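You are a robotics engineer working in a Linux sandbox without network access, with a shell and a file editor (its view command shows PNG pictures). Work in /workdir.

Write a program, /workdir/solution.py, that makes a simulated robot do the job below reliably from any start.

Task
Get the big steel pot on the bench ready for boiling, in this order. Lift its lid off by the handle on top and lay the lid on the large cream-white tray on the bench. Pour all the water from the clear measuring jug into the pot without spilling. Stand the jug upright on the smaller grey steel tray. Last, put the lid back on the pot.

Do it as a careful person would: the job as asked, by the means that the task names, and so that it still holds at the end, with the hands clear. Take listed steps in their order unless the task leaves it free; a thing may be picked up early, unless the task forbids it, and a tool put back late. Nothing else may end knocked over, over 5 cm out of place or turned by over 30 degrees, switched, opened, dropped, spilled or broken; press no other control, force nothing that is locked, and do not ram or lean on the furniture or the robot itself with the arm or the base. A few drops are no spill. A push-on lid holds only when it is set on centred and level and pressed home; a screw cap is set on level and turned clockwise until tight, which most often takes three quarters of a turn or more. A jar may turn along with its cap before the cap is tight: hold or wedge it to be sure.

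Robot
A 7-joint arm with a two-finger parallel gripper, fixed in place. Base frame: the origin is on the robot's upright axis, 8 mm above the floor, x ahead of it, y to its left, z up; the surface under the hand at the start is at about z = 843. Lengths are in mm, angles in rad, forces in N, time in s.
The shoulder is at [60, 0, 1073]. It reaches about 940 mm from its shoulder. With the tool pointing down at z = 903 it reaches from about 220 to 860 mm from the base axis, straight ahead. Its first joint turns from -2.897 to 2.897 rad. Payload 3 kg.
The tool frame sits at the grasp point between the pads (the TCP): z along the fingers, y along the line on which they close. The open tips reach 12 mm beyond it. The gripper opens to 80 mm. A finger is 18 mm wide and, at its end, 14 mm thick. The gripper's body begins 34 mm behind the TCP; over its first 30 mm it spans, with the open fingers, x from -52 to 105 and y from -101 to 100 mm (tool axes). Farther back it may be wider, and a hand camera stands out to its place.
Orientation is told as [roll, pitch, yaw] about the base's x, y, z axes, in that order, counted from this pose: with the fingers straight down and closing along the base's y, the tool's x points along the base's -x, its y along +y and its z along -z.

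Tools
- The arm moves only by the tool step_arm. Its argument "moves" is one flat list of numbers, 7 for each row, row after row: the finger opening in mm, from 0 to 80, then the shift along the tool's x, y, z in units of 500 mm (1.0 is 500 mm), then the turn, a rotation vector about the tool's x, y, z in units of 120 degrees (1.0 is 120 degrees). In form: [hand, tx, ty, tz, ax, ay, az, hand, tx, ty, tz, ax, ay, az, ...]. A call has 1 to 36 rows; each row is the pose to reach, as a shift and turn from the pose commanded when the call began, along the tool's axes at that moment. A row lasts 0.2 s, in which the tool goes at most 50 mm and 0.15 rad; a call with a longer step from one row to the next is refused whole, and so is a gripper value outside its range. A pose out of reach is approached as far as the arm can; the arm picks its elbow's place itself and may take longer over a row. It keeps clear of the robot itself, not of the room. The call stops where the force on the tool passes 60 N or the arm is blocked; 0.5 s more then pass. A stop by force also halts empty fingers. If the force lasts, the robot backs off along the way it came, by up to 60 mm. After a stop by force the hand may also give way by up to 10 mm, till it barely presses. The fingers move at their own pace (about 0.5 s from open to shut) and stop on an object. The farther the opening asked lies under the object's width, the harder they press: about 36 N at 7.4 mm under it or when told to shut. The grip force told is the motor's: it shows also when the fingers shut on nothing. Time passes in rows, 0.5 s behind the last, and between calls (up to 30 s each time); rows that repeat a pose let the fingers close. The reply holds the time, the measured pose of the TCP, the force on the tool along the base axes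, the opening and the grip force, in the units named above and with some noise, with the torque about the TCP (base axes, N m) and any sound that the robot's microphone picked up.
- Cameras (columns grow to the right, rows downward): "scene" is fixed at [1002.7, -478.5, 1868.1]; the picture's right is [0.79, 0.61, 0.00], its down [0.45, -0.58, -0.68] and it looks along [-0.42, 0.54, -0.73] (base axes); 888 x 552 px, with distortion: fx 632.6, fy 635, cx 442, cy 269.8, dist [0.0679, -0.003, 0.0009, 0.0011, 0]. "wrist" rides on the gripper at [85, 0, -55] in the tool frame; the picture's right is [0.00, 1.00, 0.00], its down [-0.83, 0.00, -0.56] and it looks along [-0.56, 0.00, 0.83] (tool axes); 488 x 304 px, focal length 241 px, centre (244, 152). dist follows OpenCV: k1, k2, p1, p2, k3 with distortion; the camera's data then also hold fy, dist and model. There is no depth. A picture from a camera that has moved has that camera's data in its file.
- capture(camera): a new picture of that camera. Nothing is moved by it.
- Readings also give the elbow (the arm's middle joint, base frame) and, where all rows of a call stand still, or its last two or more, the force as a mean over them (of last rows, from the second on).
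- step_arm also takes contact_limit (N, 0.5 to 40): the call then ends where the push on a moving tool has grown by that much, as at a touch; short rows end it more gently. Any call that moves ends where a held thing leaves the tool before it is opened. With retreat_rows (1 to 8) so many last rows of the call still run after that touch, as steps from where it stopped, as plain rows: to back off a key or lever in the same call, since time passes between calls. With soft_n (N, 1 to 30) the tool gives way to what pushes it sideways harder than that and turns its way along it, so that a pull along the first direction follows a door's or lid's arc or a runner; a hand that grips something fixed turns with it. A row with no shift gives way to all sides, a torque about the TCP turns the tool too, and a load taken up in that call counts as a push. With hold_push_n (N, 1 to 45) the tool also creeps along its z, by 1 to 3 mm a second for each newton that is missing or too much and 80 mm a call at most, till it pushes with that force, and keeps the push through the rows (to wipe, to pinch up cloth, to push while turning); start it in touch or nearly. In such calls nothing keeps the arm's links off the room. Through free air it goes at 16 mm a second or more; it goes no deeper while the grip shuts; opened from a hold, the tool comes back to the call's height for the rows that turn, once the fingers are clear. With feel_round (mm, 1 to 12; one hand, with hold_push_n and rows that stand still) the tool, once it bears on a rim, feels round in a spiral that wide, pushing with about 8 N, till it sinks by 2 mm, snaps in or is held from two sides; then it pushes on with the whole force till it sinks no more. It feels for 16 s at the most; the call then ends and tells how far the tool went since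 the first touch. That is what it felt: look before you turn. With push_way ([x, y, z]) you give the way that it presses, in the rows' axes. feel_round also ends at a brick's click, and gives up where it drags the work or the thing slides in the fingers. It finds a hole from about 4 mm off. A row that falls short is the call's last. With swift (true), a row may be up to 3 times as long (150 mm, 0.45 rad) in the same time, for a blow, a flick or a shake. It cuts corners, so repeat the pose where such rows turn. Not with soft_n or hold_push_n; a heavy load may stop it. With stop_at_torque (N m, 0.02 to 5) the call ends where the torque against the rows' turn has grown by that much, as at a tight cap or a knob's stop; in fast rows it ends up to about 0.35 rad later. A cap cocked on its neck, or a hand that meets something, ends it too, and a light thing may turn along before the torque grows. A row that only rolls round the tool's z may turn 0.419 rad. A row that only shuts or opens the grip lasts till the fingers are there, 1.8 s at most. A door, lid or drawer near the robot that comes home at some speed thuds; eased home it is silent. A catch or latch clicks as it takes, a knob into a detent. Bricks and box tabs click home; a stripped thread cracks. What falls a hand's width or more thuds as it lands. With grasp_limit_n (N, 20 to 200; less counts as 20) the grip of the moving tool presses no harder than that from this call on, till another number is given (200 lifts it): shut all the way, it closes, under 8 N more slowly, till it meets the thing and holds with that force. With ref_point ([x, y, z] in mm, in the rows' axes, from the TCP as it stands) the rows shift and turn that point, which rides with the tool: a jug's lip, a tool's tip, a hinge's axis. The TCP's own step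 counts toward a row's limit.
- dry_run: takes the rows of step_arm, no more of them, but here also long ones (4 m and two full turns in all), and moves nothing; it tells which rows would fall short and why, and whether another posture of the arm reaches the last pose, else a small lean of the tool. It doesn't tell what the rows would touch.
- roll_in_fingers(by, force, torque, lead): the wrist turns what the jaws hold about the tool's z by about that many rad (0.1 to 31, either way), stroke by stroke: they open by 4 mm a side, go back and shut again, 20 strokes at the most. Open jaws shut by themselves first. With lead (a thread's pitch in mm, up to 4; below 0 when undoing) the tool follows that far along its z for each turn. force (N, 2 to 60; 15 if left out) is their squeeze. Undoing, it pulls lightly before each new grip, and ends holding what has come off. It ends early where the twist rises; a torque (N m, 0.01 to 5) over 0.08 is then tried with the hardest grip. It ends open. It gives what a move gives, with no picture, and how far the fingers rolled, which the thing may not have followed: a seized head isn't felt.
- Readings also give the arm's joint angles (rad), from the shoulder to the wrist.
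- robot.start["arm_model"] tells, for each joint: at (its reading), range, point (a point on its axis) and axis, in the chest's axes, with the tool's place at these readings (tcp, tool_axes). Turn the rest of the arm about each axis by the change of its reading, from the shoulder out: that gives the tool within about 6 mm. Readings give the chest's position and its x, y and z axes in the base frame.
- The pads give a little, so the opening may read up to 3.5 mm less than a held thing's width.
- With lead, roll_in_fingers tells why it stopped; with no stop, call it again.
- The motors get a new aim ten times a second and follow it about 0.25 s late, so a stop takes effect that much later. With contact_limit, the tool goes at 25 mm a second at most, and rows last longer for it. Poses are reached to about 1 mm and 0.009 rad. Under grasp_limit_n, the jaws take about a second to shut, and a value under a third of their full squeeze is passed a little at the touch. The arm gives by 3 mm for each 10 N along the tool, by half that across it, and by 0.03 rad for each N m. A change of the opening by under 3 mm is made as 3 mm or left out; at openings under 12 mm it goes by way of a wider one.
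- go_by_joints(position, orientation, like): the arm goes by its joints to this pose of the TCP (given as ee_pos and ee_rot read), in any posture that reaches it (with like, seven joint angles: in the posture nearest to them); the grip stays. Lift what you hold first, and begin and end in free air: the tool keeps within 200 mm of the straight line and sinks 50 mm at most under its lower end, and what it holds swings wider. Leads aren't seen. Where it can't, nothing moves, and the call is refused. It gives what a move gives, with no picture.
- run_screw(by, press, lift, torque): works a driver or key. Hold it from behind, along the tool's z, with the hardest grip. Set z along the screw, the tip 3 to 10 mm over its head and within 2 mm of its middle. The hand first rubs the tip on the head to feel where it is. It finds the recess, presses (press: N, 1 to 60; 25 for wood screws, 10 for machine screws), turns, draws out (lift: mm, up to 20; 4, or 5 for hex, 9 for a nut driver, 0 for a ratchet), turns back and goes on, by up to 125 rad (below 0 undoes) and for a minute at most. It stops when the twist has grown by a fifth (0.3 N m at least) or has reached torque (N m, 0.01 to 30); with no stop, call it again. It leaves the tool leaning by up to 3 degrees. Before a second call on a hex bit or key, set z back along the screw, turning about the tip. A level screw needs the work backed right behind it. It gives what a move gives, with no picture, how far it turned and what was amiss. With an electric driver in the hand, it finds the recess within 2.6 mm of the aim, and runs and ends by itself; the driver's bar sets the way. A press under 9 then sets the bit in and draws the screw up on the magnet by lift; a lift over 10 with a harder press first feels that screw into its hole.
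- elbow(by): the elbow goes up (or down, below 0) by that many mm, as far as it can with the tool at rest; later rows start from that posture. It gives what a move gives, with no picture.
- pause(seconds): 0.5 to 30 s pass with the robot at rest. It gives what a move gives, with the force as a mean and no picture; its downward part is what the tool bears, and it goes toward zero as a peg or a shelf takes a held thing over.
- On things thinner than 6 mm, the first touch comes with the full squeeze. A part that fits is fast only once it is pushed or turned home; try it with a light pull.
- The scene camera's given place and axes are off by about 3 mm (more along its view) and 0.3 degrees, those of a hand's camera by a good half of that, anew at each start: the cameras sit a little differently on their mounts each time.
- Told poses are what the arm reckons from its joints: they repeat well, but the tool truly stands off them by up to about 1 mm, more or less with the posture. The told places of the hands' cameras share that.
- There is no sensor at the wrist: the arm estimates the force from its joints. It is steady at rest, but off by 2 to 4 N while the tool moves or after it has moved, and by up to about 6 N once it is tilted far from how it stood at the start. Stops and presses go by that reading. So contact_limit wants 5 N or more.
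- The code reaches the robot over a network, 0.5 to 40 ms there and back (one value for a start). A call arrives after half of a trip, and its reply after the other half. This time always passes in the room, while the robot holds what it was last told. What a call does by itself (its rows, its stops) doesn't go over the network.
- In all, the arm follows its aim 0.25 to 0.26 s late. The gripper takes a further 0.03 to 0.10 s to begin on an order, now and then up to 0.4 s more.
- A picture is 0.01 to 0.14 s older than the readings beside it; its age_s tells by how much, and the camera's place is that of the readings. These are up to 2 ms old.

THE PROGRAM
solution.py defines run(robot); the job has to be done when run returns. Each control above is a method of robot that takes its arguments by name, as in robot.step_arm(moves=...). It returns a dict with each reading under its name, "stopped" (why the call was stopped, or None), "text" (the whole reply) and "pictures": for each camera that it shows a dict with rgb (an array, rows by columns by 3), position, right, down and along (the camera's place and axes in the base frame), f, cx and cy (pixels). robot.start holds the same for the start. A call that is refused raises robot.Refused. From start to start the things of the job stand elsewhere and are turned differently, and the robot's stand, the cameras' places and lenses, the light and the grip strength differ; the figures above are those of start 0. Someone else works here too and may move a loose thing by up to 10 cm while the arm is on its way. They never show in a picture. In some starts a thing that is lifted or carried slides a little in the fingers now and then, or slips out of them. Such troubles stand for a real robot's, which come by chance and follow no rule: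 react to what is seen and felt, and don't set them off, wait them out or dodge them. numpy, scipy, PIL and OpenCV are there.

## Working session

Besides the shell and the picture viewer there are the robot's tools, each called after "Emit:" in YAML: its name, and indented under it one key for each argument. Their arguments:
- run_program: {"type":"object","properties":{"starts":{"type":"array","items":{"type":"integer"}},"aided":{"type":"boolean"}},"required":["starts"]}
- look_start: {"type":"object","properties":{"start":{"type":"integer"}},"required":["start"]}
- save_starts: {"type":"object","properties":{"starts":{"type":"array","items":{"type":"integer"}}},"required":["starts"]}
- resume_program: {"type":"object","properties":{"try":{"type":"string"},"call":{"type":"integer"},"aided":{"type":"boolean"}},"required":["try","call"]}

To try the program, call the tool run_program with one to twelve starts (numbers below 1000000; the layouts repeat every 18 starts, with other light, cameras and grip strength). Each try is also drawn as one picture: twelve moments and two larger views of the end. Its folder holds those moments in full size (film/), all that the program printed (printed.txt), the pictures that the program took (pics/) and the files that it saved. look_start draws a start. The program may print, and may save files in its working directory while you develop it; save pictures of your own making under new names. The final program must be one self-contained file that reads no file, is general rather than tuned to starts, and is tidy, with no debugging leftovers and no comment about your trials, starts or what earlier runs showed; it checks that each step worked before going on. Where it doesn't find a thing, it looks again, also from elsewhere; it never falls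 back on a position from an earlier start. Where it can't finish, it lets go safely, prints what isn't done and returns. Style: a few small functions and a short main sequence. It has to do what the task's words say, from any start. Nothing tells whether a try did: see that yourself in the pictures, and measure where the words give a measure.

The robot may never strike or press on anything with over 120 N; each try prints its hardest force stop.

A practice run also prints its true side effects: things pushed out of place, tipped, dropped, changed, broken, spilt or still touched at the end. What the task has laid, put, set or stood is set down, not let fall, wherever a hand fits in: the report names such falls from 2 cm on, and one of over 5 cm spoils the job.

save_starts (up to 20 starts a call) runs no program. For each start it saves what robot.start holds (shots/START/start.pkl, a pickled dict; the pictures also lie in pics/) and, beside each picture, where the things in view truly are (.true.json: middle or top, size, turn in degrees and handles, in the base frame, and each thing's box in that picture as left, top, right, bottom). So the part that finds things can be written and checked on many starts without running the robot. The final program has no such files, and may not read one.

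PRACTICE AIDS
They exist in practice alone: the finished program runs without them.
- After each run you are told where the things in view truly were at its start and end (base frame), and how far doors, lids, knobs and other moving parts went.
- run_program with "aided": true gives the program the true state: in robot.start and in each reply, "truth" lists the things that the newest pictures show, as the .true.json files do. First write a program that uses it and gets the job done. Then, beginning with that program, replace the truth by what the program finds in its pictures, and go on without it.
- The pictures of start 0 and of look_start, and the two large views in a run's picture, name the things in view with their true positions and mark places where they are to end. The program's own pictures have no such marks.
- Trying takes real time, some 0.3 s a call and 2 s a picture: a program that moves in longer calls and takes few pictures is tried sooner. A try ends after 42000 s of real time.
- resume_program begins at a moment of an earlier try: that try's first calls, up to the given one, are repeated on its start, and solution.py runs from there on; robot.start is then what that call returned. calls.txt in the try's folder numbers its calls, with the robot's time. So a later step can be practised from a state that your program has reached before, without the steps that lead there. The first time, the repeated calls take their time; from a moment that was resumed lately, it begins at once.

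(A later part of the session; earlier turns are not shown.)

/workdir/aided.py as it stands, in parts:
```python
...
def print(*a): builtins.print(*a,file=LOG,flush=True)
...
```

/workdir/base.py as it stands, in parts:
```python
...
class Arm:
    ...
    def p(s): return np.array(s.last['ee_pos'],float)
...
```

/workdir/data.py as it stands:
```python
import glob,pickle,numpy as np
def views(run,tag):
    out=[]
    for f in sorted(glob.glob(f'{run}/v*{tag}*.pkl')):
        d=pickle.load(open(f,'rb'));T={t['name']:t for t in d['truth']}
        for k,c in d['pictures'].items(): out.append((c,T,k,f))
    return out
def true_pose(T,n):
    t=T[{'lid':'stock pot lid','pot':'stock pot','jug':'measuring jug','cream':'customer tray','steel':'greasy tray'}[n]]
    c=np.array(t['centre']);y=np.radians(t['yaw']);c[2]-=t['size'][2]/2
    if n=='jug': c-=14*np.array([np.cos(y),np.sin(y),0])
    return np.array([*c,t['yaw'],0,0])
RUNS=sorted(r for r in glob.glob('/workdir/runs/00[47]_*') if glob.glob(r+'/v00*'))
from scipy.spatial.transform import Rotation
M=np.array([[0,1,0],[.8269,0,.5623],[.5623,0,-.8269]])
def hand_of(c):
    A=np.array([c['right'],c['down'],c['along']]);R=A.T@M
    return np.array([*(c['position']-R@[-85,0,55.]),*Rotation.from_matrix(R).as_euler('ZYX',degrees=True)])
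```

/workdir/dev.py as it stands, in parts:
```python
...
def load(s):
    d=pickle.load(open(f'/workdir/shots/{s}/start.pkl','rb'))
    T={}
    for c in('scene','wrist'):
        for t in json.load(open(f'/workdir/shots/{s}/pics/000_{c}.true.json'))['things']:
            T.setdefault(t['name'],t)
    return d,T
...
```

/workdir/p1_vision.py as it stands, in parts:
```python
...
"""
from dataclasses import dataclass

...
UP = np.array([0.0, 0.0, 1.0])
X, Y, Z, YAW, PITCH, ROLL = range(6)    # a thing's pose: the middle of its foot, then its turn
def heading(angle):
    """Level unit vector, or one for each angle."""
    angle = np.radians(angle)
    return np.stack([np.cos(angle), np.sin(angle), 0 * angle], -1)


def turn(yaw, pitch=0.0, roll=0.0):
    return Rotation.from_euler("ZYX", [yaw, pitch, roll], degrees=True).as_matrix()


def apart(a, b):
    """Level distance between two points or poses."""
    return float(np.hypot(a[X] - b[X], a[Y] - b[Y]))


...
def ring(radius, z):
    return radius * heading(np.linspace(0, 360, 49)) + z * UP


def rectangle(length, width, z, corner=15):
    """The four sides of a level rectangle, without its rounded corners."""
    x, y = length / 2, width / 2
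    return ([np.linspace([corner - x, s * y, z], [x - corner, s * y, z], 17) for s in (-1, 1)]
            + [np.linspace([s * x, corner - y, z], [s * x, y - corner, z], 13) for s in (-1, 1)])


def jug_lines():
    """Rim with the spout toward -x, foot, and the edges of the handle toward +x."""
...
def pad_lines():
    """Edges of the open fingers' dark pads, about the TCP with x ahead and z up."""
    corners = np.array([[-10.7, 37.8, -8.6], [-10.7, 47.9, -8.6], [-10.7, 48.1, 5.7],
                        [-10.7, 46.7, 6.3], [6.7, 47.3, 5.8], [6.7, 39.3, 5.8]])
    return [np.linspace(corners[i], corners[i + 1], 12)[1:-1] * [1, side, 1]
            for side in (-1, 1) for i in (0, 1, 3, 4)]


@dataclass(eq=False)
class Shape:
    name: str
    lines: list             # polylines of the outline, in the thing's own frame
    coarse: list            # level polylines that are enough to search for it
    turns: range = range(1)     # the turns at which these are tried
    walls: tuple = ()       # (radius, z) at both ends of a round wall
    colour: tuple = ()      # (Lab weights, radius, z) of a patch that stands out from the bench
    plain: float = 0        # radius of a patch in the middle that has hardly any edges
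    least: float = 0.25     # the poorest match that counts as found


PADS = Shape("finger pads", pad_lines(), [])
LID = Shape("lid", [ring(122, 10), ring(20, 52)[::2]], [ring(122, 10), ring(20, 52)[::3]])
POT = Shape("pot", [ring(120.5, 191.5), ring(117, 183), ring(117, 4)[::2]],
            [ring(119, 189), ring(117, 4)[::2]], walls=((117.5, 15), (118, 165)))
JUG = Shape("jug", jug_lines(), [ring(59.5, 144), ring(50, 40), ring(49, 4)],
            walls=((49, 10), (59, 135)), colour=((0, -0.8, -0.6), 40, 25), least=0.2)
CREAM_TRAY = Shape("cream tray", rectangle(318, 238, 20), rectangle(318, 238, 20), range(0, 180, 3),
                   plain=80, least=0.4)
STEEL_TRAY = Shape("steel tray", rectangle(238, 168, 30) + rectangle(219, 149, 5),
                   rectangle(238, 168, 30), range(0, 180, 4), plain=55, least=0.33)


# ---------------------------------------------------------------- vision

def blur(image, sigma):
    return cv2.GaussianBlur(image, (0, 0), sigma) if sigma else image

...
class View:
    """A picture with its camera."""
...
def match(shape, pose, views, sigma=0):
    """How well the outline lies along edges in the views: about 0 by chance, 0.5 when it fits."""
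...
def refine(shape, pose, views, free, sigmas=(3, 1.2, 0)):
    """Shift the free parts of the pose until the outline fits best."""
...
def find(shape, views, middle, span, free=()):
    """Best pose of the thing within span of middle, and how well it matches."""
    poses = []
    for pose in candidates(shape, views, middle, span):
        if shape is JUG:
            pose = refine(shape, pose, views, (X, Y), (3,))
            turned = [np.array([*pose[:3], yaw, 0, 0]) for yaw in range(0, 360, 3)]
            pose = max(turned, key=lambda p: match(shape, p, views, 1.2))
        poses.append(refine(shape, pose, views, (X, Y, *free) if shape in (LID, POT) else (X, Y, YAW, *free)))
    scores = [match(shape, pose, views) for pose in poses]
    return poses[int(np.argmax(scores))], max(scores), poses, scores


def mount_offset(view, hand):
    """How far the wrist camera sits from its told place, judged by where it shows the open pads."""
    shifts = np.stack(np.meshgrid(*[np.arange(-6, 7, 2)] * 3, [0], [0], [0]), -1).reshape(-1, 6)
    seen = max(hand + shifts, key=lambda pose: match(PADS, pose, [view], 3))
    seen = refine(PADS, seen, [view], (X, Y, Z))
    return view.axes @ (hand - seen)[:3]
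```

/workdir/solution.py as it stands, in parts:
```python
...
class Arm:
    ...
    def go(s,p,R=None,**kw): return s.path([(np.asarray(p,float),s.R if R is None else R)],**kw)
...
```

View /workdir/pics/s.png

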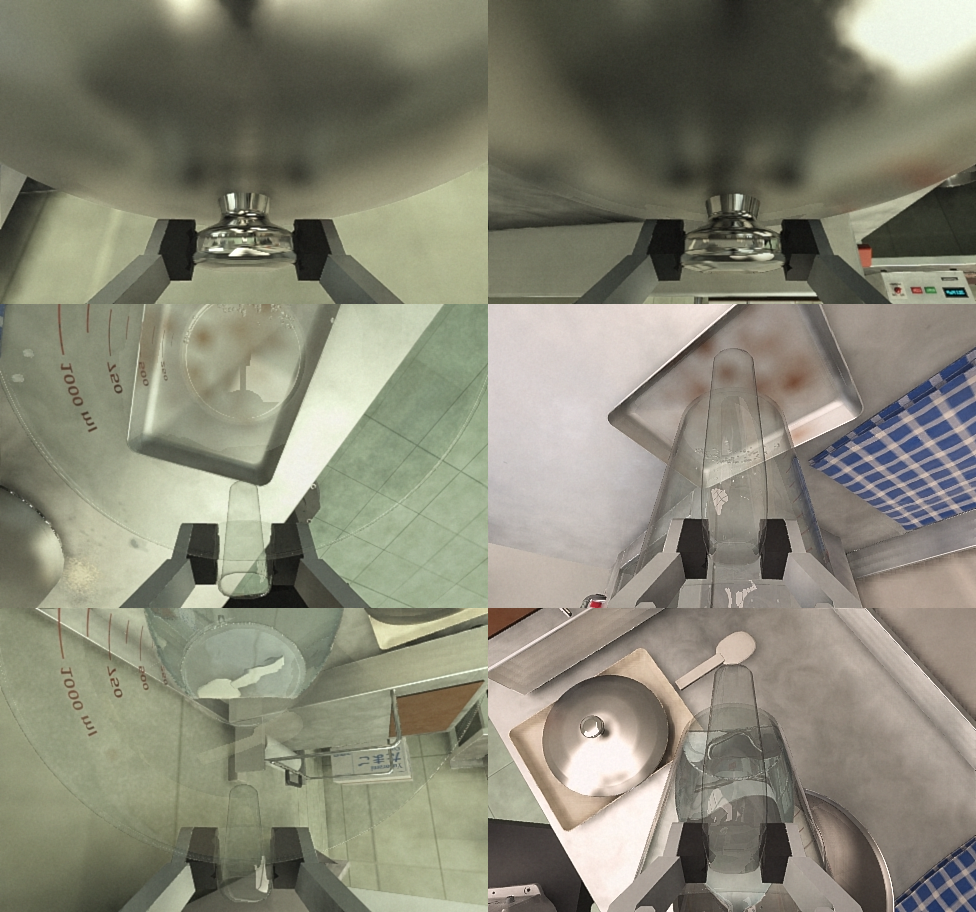

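```bash
cd /workdir && cat > t_lay.py <<'E'
import pickle,glob,json,numpy as np
from data import *
az=lambda p:np.degrees(np.arctan2(p[1],p[0]-60));rd=lambda p:np.hypot(p[1],p[0]-60)
for s in range(20):
    d=pickle.load(open(f'shots/{s}/start.pkl','rb'));T={}
    for f in glob.glob(f'shots/{s}/pics/*.true.json'):
        j=json.load(open(f));T.update({t['name']:t for t in (j['things'] if isinstance(j,dict) else j)})
    c=d['pictures']['scene'];aim=np.array(c['position'])+np.array(c['along'])*(850-c['position'][2])/c['along'][2]
    P={n:true_pose(T,n) for n in('lid','pot','jug','cream','steel')}
    h=np.radians(P['jug'][3]);g=P['jug'][:2]+66*np.array([np.cos(h),np.sin(h)])
    print(s,f"hand {az(d['ee_pos']):.0f} aim {az(aim):.0f}",' '.join(f"{n} {az(p):.0f}/{rd(p):.0f}" for n,p in P.items()),'pot-cream %.0f pot-grasp %.0f tw %.0f'%(np.linalg.norm(P['pot'][:2]-P['cream'][:2]),np.linalg.norm(P['pot'][:2]-g),(P['jug'][3]+180-az(g)+135)%360-135))
E
python3 t_lay.py
```

```text
0 hand 35 aim 36 lid 29/581 pot 26/663 jug 4/380 cream 66/407 steel -13/656 pot-cream 441 pot-grasp 327 tw -71
1 hand -20 aim -13 lid -18/613 pot -16/708 jug -29/430 cream 19/509 steel -64/630 pot-cream 410 pot-grasp 317 tw -62
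2 hand 2 aim 22 lid 39/626 pot 34/648 jug 5/444 cream 76/424 steel -11/713 pot-cream 441 pot-grasp 278 tw 213
3 hand 37 aim 30 lid 36/604 pot 25/630 jug -6/562 cream 70/413 steel -19/718 pot-cream 445 pot-grasp 275 tw -125
4 hand 47 aim 38 lid 43/606 pot 38/618 jug 17/435 cream 81/427 steel -2/659 pot-cream 421 pot-grasp 330 tw 48
5 hand 64 aim 46 lid 32/603 pot 25/547 jug 18/306 cream 68/464 steel -11/737 pot-cream 380 pot-grasp 249 tw -93
6 hand 2 aim 9 lid 46/589 pot 45/586 jug 31/303 cream 85/446 steel -6/595 pot-cream 375 pot-grasp 237 tw 189
7 hand -18 aim 19 lid 39/603 pot 29/653 jug 28/339 cream 67/457 steel -17/717 pot-cream 408 pot-grasp 376 tw -23
8 hand 81 aim 52 lid 45/612 pot 39/559 jug 13/352 cream 83/475 steel -5/672 pot-cream 392 pot-grasp 318 tw 133
9 hand 52 aim 22 lid 32/605 pot 22/628 jug 5/378 cream 58/434 steel -22/821 pot-cream 378 pot-grasp 224 tw 224
10 hand 22 aim 29 lid 40/658 pot 35/660 jug 18/415 cream 67/540 steel -13/694 pot-cream 353 pot-grasp 357 tw 54
11 hand 25 aim 50 lid 39/662 pot 34/713 jug 20/384 cream 70/508 steel -4/739 pot-cream 432 pot-grasp 348 tw -80
12 hand 57 aim 40 lid 38/665 pot 33/724 jug 9/454 cream 68/453 steel -10/709 pot-cream 434 pot-grasp 297 tw -132
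13 hand 21 aim 30 lid 52/671 pot 43/680 jug 29/430 cream 81/560 steel 5/680 pot-cream 425 pot-grasp 262 tw 151
14 hand 58 aim 40 lid 44/657 pot 39/575 jug 7/521 cream 71/548 steel -3/722 pot-cream 305 pot-grasp 281 tw 212
15 hand 48 aim 29 lid 37/643 pot 30/663 jug 18/396 cream 64/488 steel -11/691 pot-cream 372 pot-grasp 353 tw 47
16 hand 56 aim 35 lid 37/587 pot 33/671 jug -1/444 cream 70/454 steel -12/686 pot-cream 412 pot-grasp 460 tw 72
17 hand 35 aim 32 lid 44/673 pot 39/676 jug 10/462 cream 76/530 steel -7/714 pot-cream 401 pot-grasp 321 tw -62
18 hand 62 aim 47 lid 29/582 pot 26/663 jug 4/380 cream 66/407 steel -13/656 pot-cream 441 pot-grasp 327 tw -71
19 hand -22 aim -11 lid -18/613 pot -16/708 jug -29/430 cream 19/509 steel -64/630 pot-cream 410 pot-grasp 317 tw -62
```

```bash
cd /workdir && cat > p2_job.py <<'E'


# ---------------------------------------------------------------- arm

SHOULDER = np.array([60.0, 0.0, 0.0])
FINGERS_DOWN = np.diag([-1.0, 1.0, -1.0])
OPEN, SHUT = 80, 0
TOUCH = 6       # N


class Setback(Exception):
    """A step did not go as planned."""


def bearing(point):
    return np.degrees(np.arctan2(point[Y], point[X] - SHOULDER[X]))


def twist(point, yaw):
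    """The hand's turn against the arm, within the range of the wrist."""
    return (yaw - bearing(point) + 135) % 360 - 135


def hand_at(point, yaw, lean):
    """Pose of the hand, with the fingers leaning from straight down toward yaw."""
    return np.array([*point[:3], yaw, -lean, 0.0])


def raised(pose, z):
    return np.array([pose[X], pose[Y], z, *pose[YAW:]])


def to_polar(pose):
    return np.array([bearing(pose), apart(pose, SHOULDER), pose[Z], twist(pose, pose[YAW]), -pose[PITCH]])


def from_polar(angle, radius, z, twisted, lean):
    return hand_at(SHOULDER + radius * heading(angle) + z * UP, angle + twisted, lean)


class Arm:
    def __init__(self, robot):
        self.robot, self.reading = robot, robot.start
        self.opening = OPEN
        self.camera_offsets = []

    @property
    def pose(self):
        return np.array([*self.reading["ee_pos"], *np.degrees(self.reading["ee_rot"][::-1])])

    def follow(self, poses, **options):
        """Go through the poses, one to a row. Tells whether the arm ran through without a stop."""
        start = self.pose
        for first in range(0, len(poses), 36):
            axes, moves = turn(*start[YAW:]) @ FINGERS_DOWN, []
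            for pose in poses[first:first + 36]:
                turned = Rotation.from_matrix(axes.T @ turn(*pose[YAW:]) @ FINGERS_DOWN)
                moves += [self.opening, *(pose - start)[:3] @ axes / 500, *np.degrees(turned.as_rotvec()) / 120]
            self.reading = self.robot.step_arm(moves=[float(value) for value in moves], **options)
            if self.reading["stopped"]:
                return False
            start = pose
        return True

    def travel(self, poses):
        """Go through the poses in free air."""
        if not self.follow(poses) or np.linalg.norm((self.pose - poses[-1])[:3]) > 12:
            raise Setback(self.reading["stopped"] or "the hand fell short of its aim")

    def line(self, point, step):
        way = np.array([*(point[:3] - self.pose[:3]), 0, 0, 0])
        return np.linspace(self.pose, self.pose + way, int(np.linalg.norm(way) / step) + 2)[1:]

    def rise(self, z, step=40):
        if self.pose[Z] < z - 5:
            self.travel(self.line(raised(self.pose, z), step))

    def feel(self, point):
        """Creep toward the point. Tells whether something was touched on the way."""
        return not self.follow(self.line(point, 4), contact_limit=TOUCH)

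    def swing(self, goal, pace=1.0):
        """Go to the pose on a smooth arc about the robot."""
        a, b = to_polar(self.pose), to_polar(goal)
        angle, radius, z, twisted, lean = b - a
        length = np.linalg.norm([np.radians(angle) * max(a[1], b[1]), radius, z])
        rows = int(max(length / 27, np.hypot(angle + twisted, lean) / 4.7) / pace) + 1
        self.travel([from_polar(*a + (b - a) * t * t * (3 - 2 * t)) for t in np.linspace(0, 1, rows + 1)[1:]])

    def grip(self, opening):
        self.opening = opening
        self.follow([self.pose] * 2)

    def unwind(self):
        """Bring the elbow back over the arm if it has drifted aside."""
        joints = self.reading["joint angles"]
        if abs(joints[2]) > 0.5:
            angle, _, _, twisted, _ = np.radians(to_polar(self.pose)).tolist()
            self.reading = self.robot.go_by_joints(
                position=self.reading["ee_pos"], orientation=self.reading["ee_rot"],
                like=[angle, 0, 0, joints[3], 0, joints[5], -twisted])

    def view(self, camera="wrist"):
        picture = self.robot.capture(camera=camera)["pictures"][camera]
        if camera == "scene":
            return View(picture)
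        if self.opening == OPEN:
            self.camera_offsets.append(mount_offset(View(picture), self.pose))
        return View(picture, np.median(self.camera_offsets, 0))


# ---------------------------------------------------------------- finding things

CLEAR = 280         # height over the bench at which the open hand passes over everything
RIM = 191           # height of the pot
SEAT = 184          # height of the lid's foot when it sits in the pot
CAMERA = np.array([-85.0, 0.0, 55.0])       # the wrist camera, about the TCP with x ahead and z up
SIGHT = np.array([0.56, 0.0, -0.83])


class Bench:
    """Where the things were last seen."""

    def __init__(self, arm):
        self.arm, self.places = arm, {}
        self.top = 850.0    # a first guess, until things on the bench have been measured
        scene = arm.robot.start["pictures"]["scene"]
        eye, along = np.array(scene["position"]), np.array(scene["along"])
        self.bearing = bearing(eye + along * (self.top - eye[Z]) / along[Z])
        self.surveys = 0

    def stand_back(self, angle):
        """Take the empty hand to a place high over the bench's near edge."""
        self.arm.rise(self.top + CLEAR)
        self.arm.swing(from_polar(angle, 400, self.top + 450, 0, -15))
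        self.arm.unwind()

    def survey(self, *shapes):
        """Search the whole bench for these things, each time from other places."""
        views = []
        for angle in np.array([-57, -19, 19, 57]) + (0, 13, -13)[self.surveys % 3]:
            self.stand_back(self.bearing + angle)
            views.append(self.arm.view())
        views.append(self.arm.view("scene"))
        self.surveys += 1
        middle = SHOULDER + 450 * heading(self.bearing)
        for shape in shapes:
            found = [find(shape, views, middle + (self.top + z) * UP, 720, (Z,))
                     for z in ((RIM, 10) if shape is LID else (0,))]
            self.places[shape] = max(found, key=lambda result: result[1])[0]

    def look_at(self, point, side):
        """A close view of the point, from one side of the arm."""
        hand = hand_at(point, bearing(point) + side, np.clip((apart(point, SHOULDER) - 590) / 8, -12, 15))
        camera, sight = turn(*hand[YAW:]) @ CAMERA, turn(*hand[YAW:]) @ SIGHT
        distance = max(320, (point[Z] - camera[Z] - self.top - CLEAR) / sight[Z])
        hand[:3] -= camera + distance * sight
        self.arm.rise(self.top + CLEAR)
        self.arm.swing(hand)
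        return self.arm.view()

    def locate(self, shape):
        """Measure the thing from close by; search the bench if it isn't near its last place."""
        for _ in range(4):
            last = self.places[shape]
            sides = (-42, 42) if twist(self.arm.pose, self.arm.pose[YAW]) < 0 else (42, -42)
            views = [self.look_at(last[:3] + shape.height / 2 * UP, side) for side in sides]
            pose, score = find(shape, views, last, 140, shape.free)
            if score < shape.least:
                self.survey(shape)
                continue
            self.places[shape] = pose
            if apart(pose, last) < 60:
                return pose
        raise Setback(f"the {shape.name} was not found")

    def has_moved(self, shape, camera, tolerance):
        """Take one more look, and note the thing's new place if it has left the old one."""
        last, views = self.places[shape], [self.arm.view(camera)]
        near = refine(shape, last, views, (X, Y))
        pose, score = find(shape, views, last, 120)
        if score < max(shape.least, 1.5 * match(shape, near, views)):
            pose, score = near, match(shape, near, views)
        if score < shape.least or apart(pose, last) < tolerance:
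            return False
        self.places[shape] = pose
        return True


# ---------------------------------------------------------------- the job

KNOB = np.array([0.0, 0.0, 54.0])           # where the lid is held
HANDLE = np.array([66.5, 0.0, 136.0])       # where the jug is held
LIP = np.array([-72.5, 0.0, 145.0])
WIDTH = {LID: 40.3, JUG: 21.8}              # finger gap on the knob and on the handle
LID_LEAN = 25       # keeps the wrist clear of the shelf over the pot
JUG_LEAN = 12       # lets the fingertips brace the jug's wall


class Job:
    def __init__(self, robot):
        self.arm = Arm(robot)
        self.bench = Bench(self.arm)
        self.held = self.taken_at = None
        self.reversed = False   # whether the hand faces away from the held jug's spout

    def holding(self):
        return self.held is not None and 10 < self.arm.reading["finger_gap"] < 60

    def take(self, shape, hand, approach, carry):
        """Come along approach to the hand pose, grip the thing and lift it to the carrying height."""
        arm = self.arm
        arm.swing(hand - [*approach, 0, 0, 0])
        if self.bench.has_moved(shape, "wrist", 12):
            raise Setback(f"the {shape.name} has been moved")
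        if arm.feel(hand):
            raise Setback(f"the hand met something on its way to the {shape.name}")
        arm.grip(SHUT)
        if abs(arm.reading["finger_gap"] - WIDTH[shape]) > 3:
            raise Setback(f"the fingers missed the {shape.name}'s handle")
        self.held, self.taken_at = shape, hand
        arm.rise(self.bench.top + carry, step=6.5)
        self.check_hold()

    def check_hold(self):
        if not self.holding():
            raise Setback(f"the {self.held.name} slipped out of the fingers")

    def set_down(self, hand):
        """Lower the held thing from above the hand pose until it rests, and let go."""
        arm = self.arm
        arm.swing(hand + [0, 0, 22, 0, 0, 0], 0.6)
        self.check_hold()
        if not arm.feel(hand[:3] - 20 * UP):
            raise Setback(f"the {self.held.name} found nothing to rest on")
        arm.grip(OPEN)
        self.held = None

    def let_go(self):
        """Put back whatever is held where it was taken from, and lift the open hand clear."""
        arm, top = self.arm, self.bench.top
        if self.holding():
            arm.rise(top + 360, step=15)
            arm.swing(raised(self.taken_at, top + 360), 0.6)
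            self.set_down(self.taken_at)
        self.held = None
        arm.grip(OPEN)
        arm.rise(top + CLEAR + 20)

    # The lid

    def lid_hand(self, knob):
        low = knob[Z] < self.bench.top + RIM
        return hand_at(knob, bearing(knob) + (50 if low else 0), LID_LEAN)

    def move_lid(self, onto, height):
        """Carry the lid from where it was last seen to that height over the middle of a thing."""
        bench = self.bench
        lid = bench.places[LID]
        knob = turn(*lid[YAW:]) @ KNOB
        hand = self.lid_hand(lid[:3] + knob)
        self.take(LID, hand, turn(*hand[YAW:]) @ (-70 * UP), CLEAR)
        for _ in range(3):
            goal = bench.places[onto][:3] + height * UP
            self.arm.swing(raised(self.lid_hand(goal + knob), bench.top + CLEAR), 0.8)
            if not bench.has_moved(onto, "scene", 20):
                break
        self.set_down(self.lid_hand(goal + knob))
        bench.places[LID] = np.array([*goal, 0, 0, 0])
        self.arm.travel(self.arm.line(self.arm.pose[:3] + turn(*self.arm.pose[YAW:]) @ (70 * UP), 30))

    def lay_lid_on_tray(self):
        bench = self.bench
        bench.locate(CREAM_TRAY)
        lid = bench.locate(LID)
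        if POT not in bench.places:
            bench.top = bench.places[CREAM_TRAY][Z]
            bench.places[POT] = np.array([lid[X], lid[Y], bench.top, 0, 0, 0])
        self.move_lid(CREAM_TRAY, 13)
        lid, tray = bench.locate(LID), bench.locate(CREAM_TRAY)
        if apart(lid, tray) > 30 or tilt(lid) > 8:
            raise Setback("the lid does not lie on the cream tray")

    def cover_pot(self):
        bench = self.bench
        bench.stand_back(bearing(bench.places[POT]))
        bench.locate(POT)
        bench.locate(LID)
        self.move_lid(POT, SEAT)
        lid, pot = bench.locate(LID), bench.places[POT]
        if apart(lid, pot) > 6 or tilt(lid) > 2.2:
            raise Setback("the lid does not sit level in the pot")

    # The jug

    def jug_hand(self, point, yaw, tipped=0.0):
        """The hand at that point, for a jug with its handle toward yaw and tipped toward its spout."""
        if self.reversed:
            return hand_at(point, yaw, tipped - JUG_LEAN)
        return hand_at(point, yaw + 180, JUG_LEAN - tipped)

    def take_jug(self):
        jug = self.bench.locate(JUG)
        point = jug[:3] + turn(jug[YAW]) @ HANDLE
        self.reversed = not -100 < twist(point, jug[YAW] + 180) < 135
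        self.take(JUG, self.jug_hand(point, jug[YAW]), -110 * UP, 362)

    def jug_sag(self):
        """How far the jug has tipped forward in the fingers of the upright hand."""
        hand, view = self.arm.pose, self.arm.view()
        yaw = hand[YAW] + (0 if self.reversed else 180)

        def fit(sag):
            return match(JUG, np.array([*hand[:3] - turn(yaw, -sag) @ HANDLE, yaw, -sag, 0]), [view], 1.2)
        return max(range(16), key=fit)

    def pouring_hand(self, tipped, sag):
        """The hand pose that has the tipped jug's lip over the pot and its body clear of the rim."""
        pot = self.bench.places[POT]
        yaw = bearing(pot) + 70
        axes = turn(yaw, -tipped)
        body = max(4, (axes @ (LIP - [-48.5, 0, 0]))[Z])
        inset = np.interp(tipped, [25, 42, 60], [135, 80, 45])
        lip = pot[:3] - inset * heading(bearing(pot)) + (RIM + 18 + body) * UP
        return self.jug_hand(lip + axes @ (HANDLE - LIP), yaw, tipped - sag)

    def pour(self):
        arm, bench = self.arm, self.bench
        bench.stand_back(bearing(bench.places[POT]))
        bench.top = bench.places[JUG][Z] = bench.locate(POT)[Z]
        self.take_jug()
        beside = self.jug_hand(SHOULDER + 480 * heading(bearing(self.pouring_hand(25, 0))) + arm.pose[Z] * UP,
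                               bearing(bench.places[POT]) + 70)
        arm.swing(beside, 0.7)
        sag = self.jug_sag()
        for _ in range(3):
            arm.swing(self.pouring_hand(25, sag), 0.55)
            if not bench.has_moved(POT, "scene", 20):
                break
        self.check_hold()
        arm.travel([self.pouring_hand(tipped, sag) for tipped in [*range(26, 112), *[111] * 10]])
        self.check_hold()
        arm.travel([self.pouring_hand(tipped, sag) for tipped in range(110, 24, -5)])
        arm.swing(beside)

    def stand_jug_on_tray(self):
        arm, bench = self.arm, self.bench
        if not self.holding():
            self.take_jug()
        angle = bearing(bench.places[STEEL_TRAY])
        yaw = angle + (165 if self.reversed else 180)
        arm.swing(self.jug_hand(SHOULDER + 550 * heading(angle) + arm.pose[Z] * UP, yaw))
        sag = self.jug_sag()
        for _ in range(3):
            goal = raised(bench.places[STEEL_TRAY], bench.top + 4)[:3]
            hand = self.jug_hand(goal + turn(yaw) @ HANDLE, yaw, -sag)
            arm.swing(hand + [0, 0, 80, 0, 0, 0])
            if not bench.has_moved(STEEL_TRAY, "wrist", 15):
                break
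        self.set_down(hand)
        bench.places[JUG] = np.array([*goal, yaw, 0, 0])
        jug, tray = bench.locate(JUG), bench.places[STEEL_TRAY]
        if any(abs((jug - tray)[:3] @ turn(tray[YAW]))[:2] > (62, 28)):
            raise Setback("the jug does not stand on the steel tray")

    def find_things(self):
        self.bench.survey(LID, JUG, CREAM_TRAY, STEEL_TRAY)
        self.bench.locate(STEEL_TRAY)

    def attempt(self, step, tries=5):
        """Do a step; after a setback let go safely and begin it anew. Tells whether it got done."""
        for _ in range(tries):
            try:
                step()
                return True
            except (Setback, self.arm.robot.Refused) as trouble:
                print(f"Setback: {trouble}")
            with suppress(Setback, self.arm.robot.Refused):
                self.let_go()
        return False


def run(robot):
    job = Job(robot)
    steps = [("find the things", job.find_things),
             ("lay the lid on the cream tray", job.lay_lid_on_tray),
             ("pour the water into the pot", job.pour),
             ("stand the jug on the steel tray", job.stand_jug_on_tray),
             ("put the lid back on the pot", job.cover_pot)]
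    while steps and job.attempt(steps[0][1]):
        steps.pop(0)
    with suppress(Setback, robot.Refused):
        job.bench.stand_back(bearing(job.arm.pose))
    print("Not done: " + "; ".join(name for name, _ in steps) if steps else "Done.")
E
python3 - <<'E'
s=open('/workdir/p1_vision.py').read()
s=s.replace("from dataclasses import dataclass","from contextlib import suppress\nfrom dataclasses import dataclass")
s=s.replace('''def apart(a, b):''','''def tilt(pose):
    return float(np.hypot(pose[PITCH], pose[ROLL]))


def apart(a, b):''')
a=s.index('@dataclass');b=s.index('# ---------------------------------------------------------------- vision')
s=s[:a]+'''@dataclass(eq=False)
class Shape:
    name: str
    height: float
    lines: list                 # polylines of the outline, in the thing's own frame
    coarse: list                # level polylines that are enough to search for it
    least: float = 0.4          # the poorest match that counts as found
    free: tuple = (Z,)          # what a close look measures besides its place on the bench
    turns: range = range(1)     # the turns at which the coarse lines are tried
    walls: tuple = ()           # (radius, z) at both ends of a round wall
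    colour: tuple = ()          # (Lab weights, radius, z) of a patch that stands out from the bench
    plain: float = 0            # radius of a patch in the middle that has hardly any edges


PADS = Shape("finger pads", 15, pad_lines(), [])
LID = Shape("lid", 60, [ring(122, 10), ring(20, 52)[::2]], [ring(122, 10), ring(20, 52)[::3]],
            free=(Z, PITCH, ROLL))
POT = Shape("pot", 191, [ring(120.5, 191.5), ring(117, 183), ring(117, 4)[::2]],
            [ring(119, 189), ring(117, 4)[::2]], walls=((117.5, 15), (118, 165)))
JUG = Shape("jug", 145, jug_lines(), [ring(59.5, 144), ring(50, 40), ring(49, 4)], least=0.26, free=(),
            walls=((49, 10), (59, 135)), colour=((0, -0.8, -0.6), 40, 25))
CREAM_TRAY = Shape("cream tray", 20, rectangle(318, 238, 20), rectangle(318, 238, 20),
                   turns=range(0, 180, 3), plain=80)
STEEL_TRAY = Shape("steel tray", 30, rectangle(238, 168, 30) + rectangle(219, 149, 5),
                   rectangle(238, 168, 30), turns=range(0, 180, 4), plain=55)


'''+s[b:]
s=s.replace("return poses[int(np.argmax(scores))], max(scores), poses, scores","return poses[int(np.argmax(scores))], max(scores)")
open('/workdir/p1_vision.py','w').write(s)
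E
cat > spy.py <<'E'


# ---- development logging (not part of the final program)
import time as _time
np.set_printoptions(precision=1, suppress=True, linewidth=200)
_LOG = None
def log(*a):
    global _LOG
    _LOG = _LOG or open('log.txt', 'w'); print(*a, file=_LOG, flush=True)
class _Spy:
    n = 0; pics = 0; t = 0; T = {}
    def __init__(s, r): s.r = r; s.start = r.start; s.Refused = r.Refused
    def __getattr__(s, name):
        def f(**k):
            o = getattr(s.r, name)(**k); _Spy.n += 1
            if 'truth' in o: _Spy.T.update({t['name']: t for t in o['truth']})
            if name == 'capture': _Spy.pics += 1
            else:
                _Spy.t = o['time']
                log(f" c{_Spy.n} {name[:4]} t{o['time']}", o['ee_pos'], np.degrees(o['ee_rot']), 'F', o['contact_force'], 'gap', o['finger_gap'], 'q', np.array(o['joint angles']), (o['stopped'] or '')[:70], o.get('heard', ''))
            return o
        return f
_find = find
def find(shape, views, middle, span, free=()):
    p, s = _find(shape, views, middle, span, free)
    log('FIND', shape.name, len(views), 'views', p, f'{s:.2f} c{_Spy.n} pic{_Spy.pics}'); return p, s
def _wrap(cls, name):
    f = getattr(cls, name)
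    def g(self, *a, **k):
        r = f(self, *a, **k); log('RET', name, [getattr(x, 'name', getattr(x, '__name__', x)) for x in a], r); return r
    setattr(cls, name, g)
_wrap(Bench, 'has_moved'); _wrap(Job, 'jug_sag'); _wrap(Job, 'attempt')
_run = run
def run(robot): _run(_Spy(robot)); print('time', _Spy.t, 'calls', _Spy.n, 'pics', _Spy.pics)
E
cat p1_vision.py p2_job.py spy.py > solution.py && python3 -c "import solution"
```

```text
(no output)
```

Emit:
run_program:
  starts: [0,9]

```text
start 0: the program ran to its end; ended at 235 s after 105 calls; force stops 0; side effects: none; picture: runs/009_start0/film.png
truly, at the start (base frame, mm): stock pot lid middle [566.0, 285.0, 1064.0], turned -52.0 degrees; customer tray middle [224.0, 373.0, 852.0], turned -122.0 degrees; measuring jug middle [432.0, 37.0, 915.0], turned 122.0 degrees; stock pot middle [657.0, 289.0, 938.0], turned 37.0 degrees; greasy tray middle [698.0, -151.0, 857.0], turned -26.0 degrees; empty food tray middle [653.0, 558.0, 1455.0], turned -52.0 degrees; label roll middle [803.0, 370.0, 1471.0], turned -56.0 degrees
truly, at the end (base frame, mm): stock pot lid middle [657.0, 289.0, 1057.0], turned -55.0 degrees; customer tray middle [224.0, 373.0, 852.0], turned -122.0 degrees; measuring jug middle [687.0, -149.0, 919.0], turned 167.0 degrees; stock pot middle [657.0, 289.0, 938.0], turned 37.0 degrees; greasy tray middle [698.0, -151.0, 857.0], turned -26.0 degrees
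truly, parts that move: film wrapper power switch turns from 0 (shut) to 90 (open) degrees: 0 at the start, 0 to 0 on the way, 0 at the end; packing bench drawer one slides from 0 (shut) to 288 (open) mm: 0 at the start, 0 to 0 on the way, 0 at the end; packing bench drawer two slides from 0 (shut) to 288 (open) mm: 0 at the start, 0 to 0 on the way, 0 at the end
Done.
time 234.7 calls 105 pics 38

start 9: the program ran to its end; ended at 257 s after 110 calls; force stops 0; side effects: none; picture: runs/009_start9/film.png
truly, at the start (base frame, mm): stock pot lid middle [573.0, 321.0, 1077.0], turned -51.0 degrees; customer tray middle [291.0, 367.0, 866.0], turned 25.0 degrees; measuring jug middle [444.0, 44.0, 928.0], turned 56.0 degrees; stock pot middle [644.0, 232.0, 952.0], turned 39.0 degrees; greasy tray middle [823.0, -303.0, 871.0], turned -36.0 degrees
truly, at the end (base frame, mm): stock pot lid middle [643.0, 232.0, 1070.0], turned -61.0 degrees; customer tray middle [291.0, 367.0, 866.0], turned 25.0 degrees; measuring jug middle [814.0, -296.0, 932.0], turned 143.0 degrees; stock pot middle [644.0, 232.0, 952.0], turned 39.0 degrees; greasy tray middle [823.0, -303.0, 871.0], turned -36.0 degrees
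truly, parts that move: film wrapper power switch turns from 0 (shut) to 90 (open) degrees: 0 at the start, 0 to 0 on the way, 0 at the end; utensil steriliser door turns from 0 (shut) to 105 (open) degrees: -0 at the start, -0 to -0 on the way, -0 at the end; packing bench drawer two slides from 0 (shut) to 288 (open) mm: 0 at the start, 0 to 0 on the way, 0 at the end; packing bench drawer one slides from 0 (shut) to 288 (open) mm: 0 at the start, 0 to 0 on the way, 0 at the end
Done.
time 256.9 calls 110 pics 38
```

```bash
cd /workdir; grep -E "FIND|RET|go_b|stopped|thud" runs/009_start9/log.txt | cut -c1-190; echo; grep -E "FIND|RET|go_b|thud" runs/009_start0/log.txt | cut -c1-190; ls runs/009_start9/pics | head -8
```

```text
 c2 go_b t7.3 [387.6, -228.8, 1299.4] [  0.   14.6 -35. ] F [0.0, 1.7, -1.2] gap 80.0 q [-0.6 -0.3  0.   1.7  0.   1.9  0. ]  
 c7 go_b t14.7 [361.3, 262.7, 1301.9] [ 0.  14.7 41.1] F [-0.6, 1.9, 0.8] gap 80.0 q [ 0.7 -0.3  0.   1.7  0.   1.9 -0. ]  
FIND lid 5 views [ 572.8  320.2 1048.5    0.     0.     0. ] 0.58 c11 pic5
FIND lid 5 views [649.2 236.2 852.    0.    0.    0. ] 0.25 c11 pic5
FIND jug 5 views [436.3  32.8 855.   55.2   0.    0. ] 0.53 c11 pic5
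FIND cream tray 5 views [292.3 366.8 857.1  24.4   0.    0. ] 0.95 c11 pic5
FIND steel tray 5 views [ 821.3 -300.4  860.4  143.8    0.     0. ] 0.58 c11 pic5
FIND steel tray 2 views [ 824.3 -303.2  855.2  143.7    0.     0. ] 0.78 c16 pic7
RET attempt ['find_things'] True
FIND cream tray 2 views [292.1 366.7 855.8  24.1   0.    0. ] 1.10 c20 pic9
FIND lid 2 views [ 573.4  320.2 1048.2    0.     0.2   -0.4] 0.82 c24 pic11
FIND lid 1 views [ 574.5  321.6 1048.2    0.     0.     0. ] 0.60 c26 pic12
RET has_moved ['lid', 'wrist', 12] False
FIND cream tray 1 views [294.3 369.5 855.8  24.    0.    0. ] 0.82 c31 pic13
RET has_moved ['cream tray', 'scene', 20] False
 c33 step t79.3 [292.2, 366.7, 924.2] [  0.3 -25.  107.6] F [-0.5, 3.2, -3.9] gap 40.3 q [ 2.1 -0.4 -1.3  2.8  0.1  0.3 -1.1] stopped in row 7: the force on the tool changed by as much as wa
FIND lid 2 views [293.  366.1 870.3   0.    1.   -1.3] 0.79 c40 pic15
FIND cream tray 2 views [291.7 367.5 855.7  24.4   0.    0. ] 0.95 c44 pic17
RET attempt ['lay_lid_on_tray'] True
 c46 go_b t100.9 [399.4, 211.6, 1305.5] [ 0.4 14.7 32.6] F [-0.8, 0.5, -0.3] gap 80.0 q [ 0.5 -0.3  0.   1.7  0.   1.9 -0. ]  
FIND pot 2 views [643.7 231.6 856.6   0.    0.    0. ] 0.73 c50 pic19
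FIND pot 2 views [644.5 232.1 856.7   0.    0.    0. ] 0.81 c54 pic21
FIND jug 2 views [435.   30.2 856.7  55.1   0.    0. ] 0.47 c58 pic23
FIND jug 1 views [434.9  31.8 856.7 269.4   0.    0. ] 0.52 c60 pic24
RET has_moved ['jug', 'wrist', 12] False
RET jug_sag [] 1
FIND pot 1 views [645.5 235.5 856.7   0.    0.    0. ] 0.78 c67 pic26
RET has_moved ['pot', 'scene', 20] False
RET attempt ['pour'] True
RET jug_sag [] 0
FIND steel tray 1 views [ 823.1 -303.2  855.2  143.6    0.     0. ] 0.88 c76 pic28
RET has_moved ['steel tray', 'wrist', 15] False
 c78 step t184.8 [770.6, -263.3, 995.7] [  0.1  12.2 143.3] F [0.5, 1.4, 1.7] gap 21.8 q [ 0.   0.7 -0.5  1.4  0.3  0.9 -3. ] stopped in row 9: the force on the tool changed by as much as wa
FIND jug 2 views [ 825.5 -304.4  860.7  144.2    0.     0. ] 0.45 c84 pic30
RET attempt ['stand_jug_on_tray'] True
 c86 go_b t205.4 [431.8, 147.3, 1308.3] [ 0.3 14.6 22. ] F [-1.2, 0.7, 1.2] gap 80.0 q [ 0.4 -0.3  0.   1.7  0.   2.  -0. ]  
FIND pot 2 views [644.3 232.2 856.2   0.    0.    0. ] 0.76 c90 pic32
FIND lid 2 views [291.9 365.6 869.    0.   -0.8   0.1] 0.80 c94 pic34
FIND lid 1 views [292.2 365.4 869.    0.    0.    0. ] 0.63 c96 pic35
RET has_moved ['lid', 'wrist', 12] False
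FIND pot 1 views [645.2 235.8 856.2   0.    0.    0. ] 0.46 c101 pic36
RET has_moved ['pot', 'scene', 20] False
 c103 step t244.6 [644.3, 231.8, 1094.5] [ -0.4 -25.2  21.9] F [0.5, 0.9, -2.7] gap 40.3 q [ 0.6  0.  -0.2  2.1  0.   0.6 -0. ] stopped in row 8: the force on the tool changed by as much as 
FIND lid 2 views [ 643.2  231.2 1040.     0.     0.2   -0.1] 0.73 c109 pic38
RET attempt ['cover_pot'] True

FIND lid 5 views [ 568.3  284.9 1034.6    0.     0.     0. ] 0.57 c9 pic5
FIND lid 5 views [ 687.6 -191.3  825.8    0.     0.     0. ] 0.21 c9 pic5
FIND jug 5 views [440.9  25.  841.3 121.7   0.    0. ] 0.56 c9 pic5
FIND cream tray 5 views [226.2 373.4 841.6  58.4   0.    0. ] 0.87 c9 pic5
FIND steel tray 5 views [ 700.6 -151.1  843.1  154.4    0.     0. ] 0.77 c9 pic5
FIND steel tray 2 views [ 699.7 -151.3  843.3  154.2    0.     0. ] 0.85 c13 pic7
RET attempt ['find_things'] True
FIND cream tray 2 views [224.3 372.7 843.9  58.7   0.    0. ] 1.03 c17 pic9
FIND lid 2 views [ 567.1  284.2 1035.4    0.    -0.1    0.3] 0.81 c21 pic11
FIND lid 1 views [ 568.2  285.4 1035.4    0.     0.     0. ] 0.62 c23 pic12
RET has_moved ['lid', 'wrist', 12] False
FIND cream tray 1 views [227.2 371.3 843.9  59.2   0.    0. ] 1.02 c28 pic13
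RET has_moved ['cream tray', 'scene', 20] False
FIND lid 2 views [223.9 373.4 857.3   0.    0.9  -0.9] 0.80 c37 pic15
FIND cream tray 2 views [224.7 372.8 843.9  58.7   0.    0. ] 0.89 c41 pic17
RET attempt ['lay_lid_on_tray'] True
FIND pot 2 views [657.1 288.7 843.8   0.    0.    0. ] 0.68 c46 pic19
FIND pot 2 views [657.2 288.5 843.5   0.    0.    0. ] 0.75 c50 pic21
FIND jug 2 views [440.6  23.5 843.5 123.5   0.    0. ] 0.57 c54 pic23
FIND jug 1 views [439.2  25.3 843.5 122.6   0.    0. ] 0.58 c56 pic24
RET has_moved ['jug', 'wrist', 12] False
RET jug_sag [] 0
FIND pot 1 views [657.7 291.1 843.5   0.    0.    0. ] 0.84 c63 pic26
RET has_moved ['pot', 'scene', 20] False
RET attempt ['pour'] True
RET jug_sag [] 0
FIND steel tray 1 views [ 698.7 -150.3  843.3  154.5    0.     0. ] 0.72 c72 pic28
RET has_moved ['steel tray', 'wrist', 15] False
FIND jug 2 views [ 700.2 -153.   847.5  168.9    0.     0. ] 0.42 c80 pic30
RET attempt ['stand_jug_on_tray'] True
FIND pot 2 views [656.9 288.4 842.9   0.    0.    0. ] 0.74 c85 pic32
FIND lid 2 views [223.5 373.4 857.6   0.    0.7  -1.2] 0.79 c89 pic34
FIND lid 1 views [220.1 377.2 857.6   0.    0.    0. ] 0.41 c91 pic35
RET has_moved ['lid', 'wrist', 12] False
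FIND pot 1 views [657.8 291.2 842.9   0.    0.    0. ] 0.51 c96 pic36
RET has_moved ['pot', 'scene', 20] False
FIND lid 2 views [ 657.5  288.3 1027.9    0.     0.2    0.2] 0.71 c104 pic38
RET attempt ['cover_pot'] True
000_scene.json
000_scene.png
000_wrist.json
000_wrist.png
004_wrist.json
004_wrist.png
006_wrist.json
006_wrist.png
```

View /workdir/runs/009_start9/film.png

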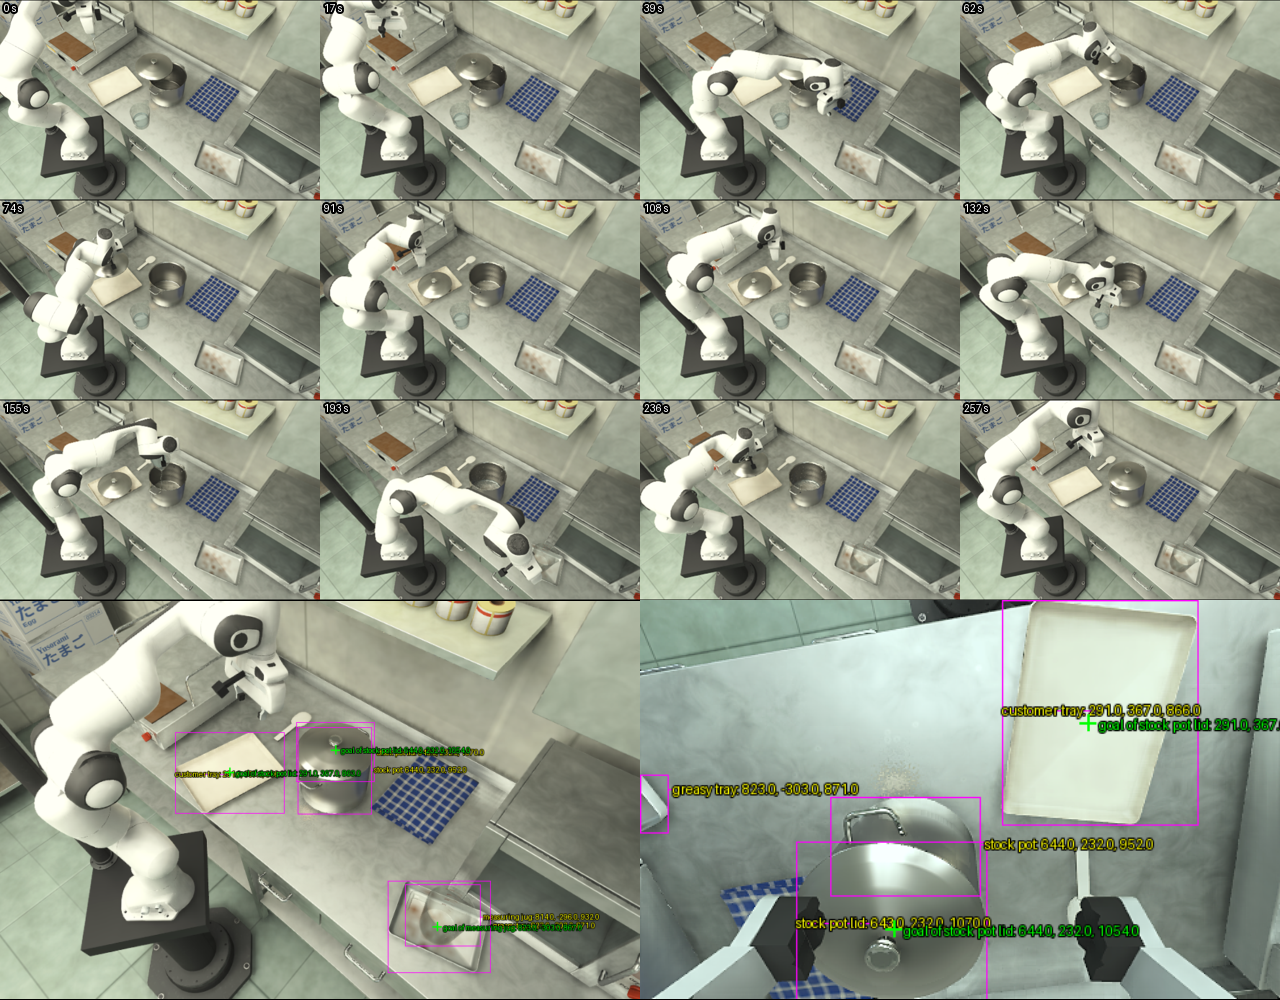

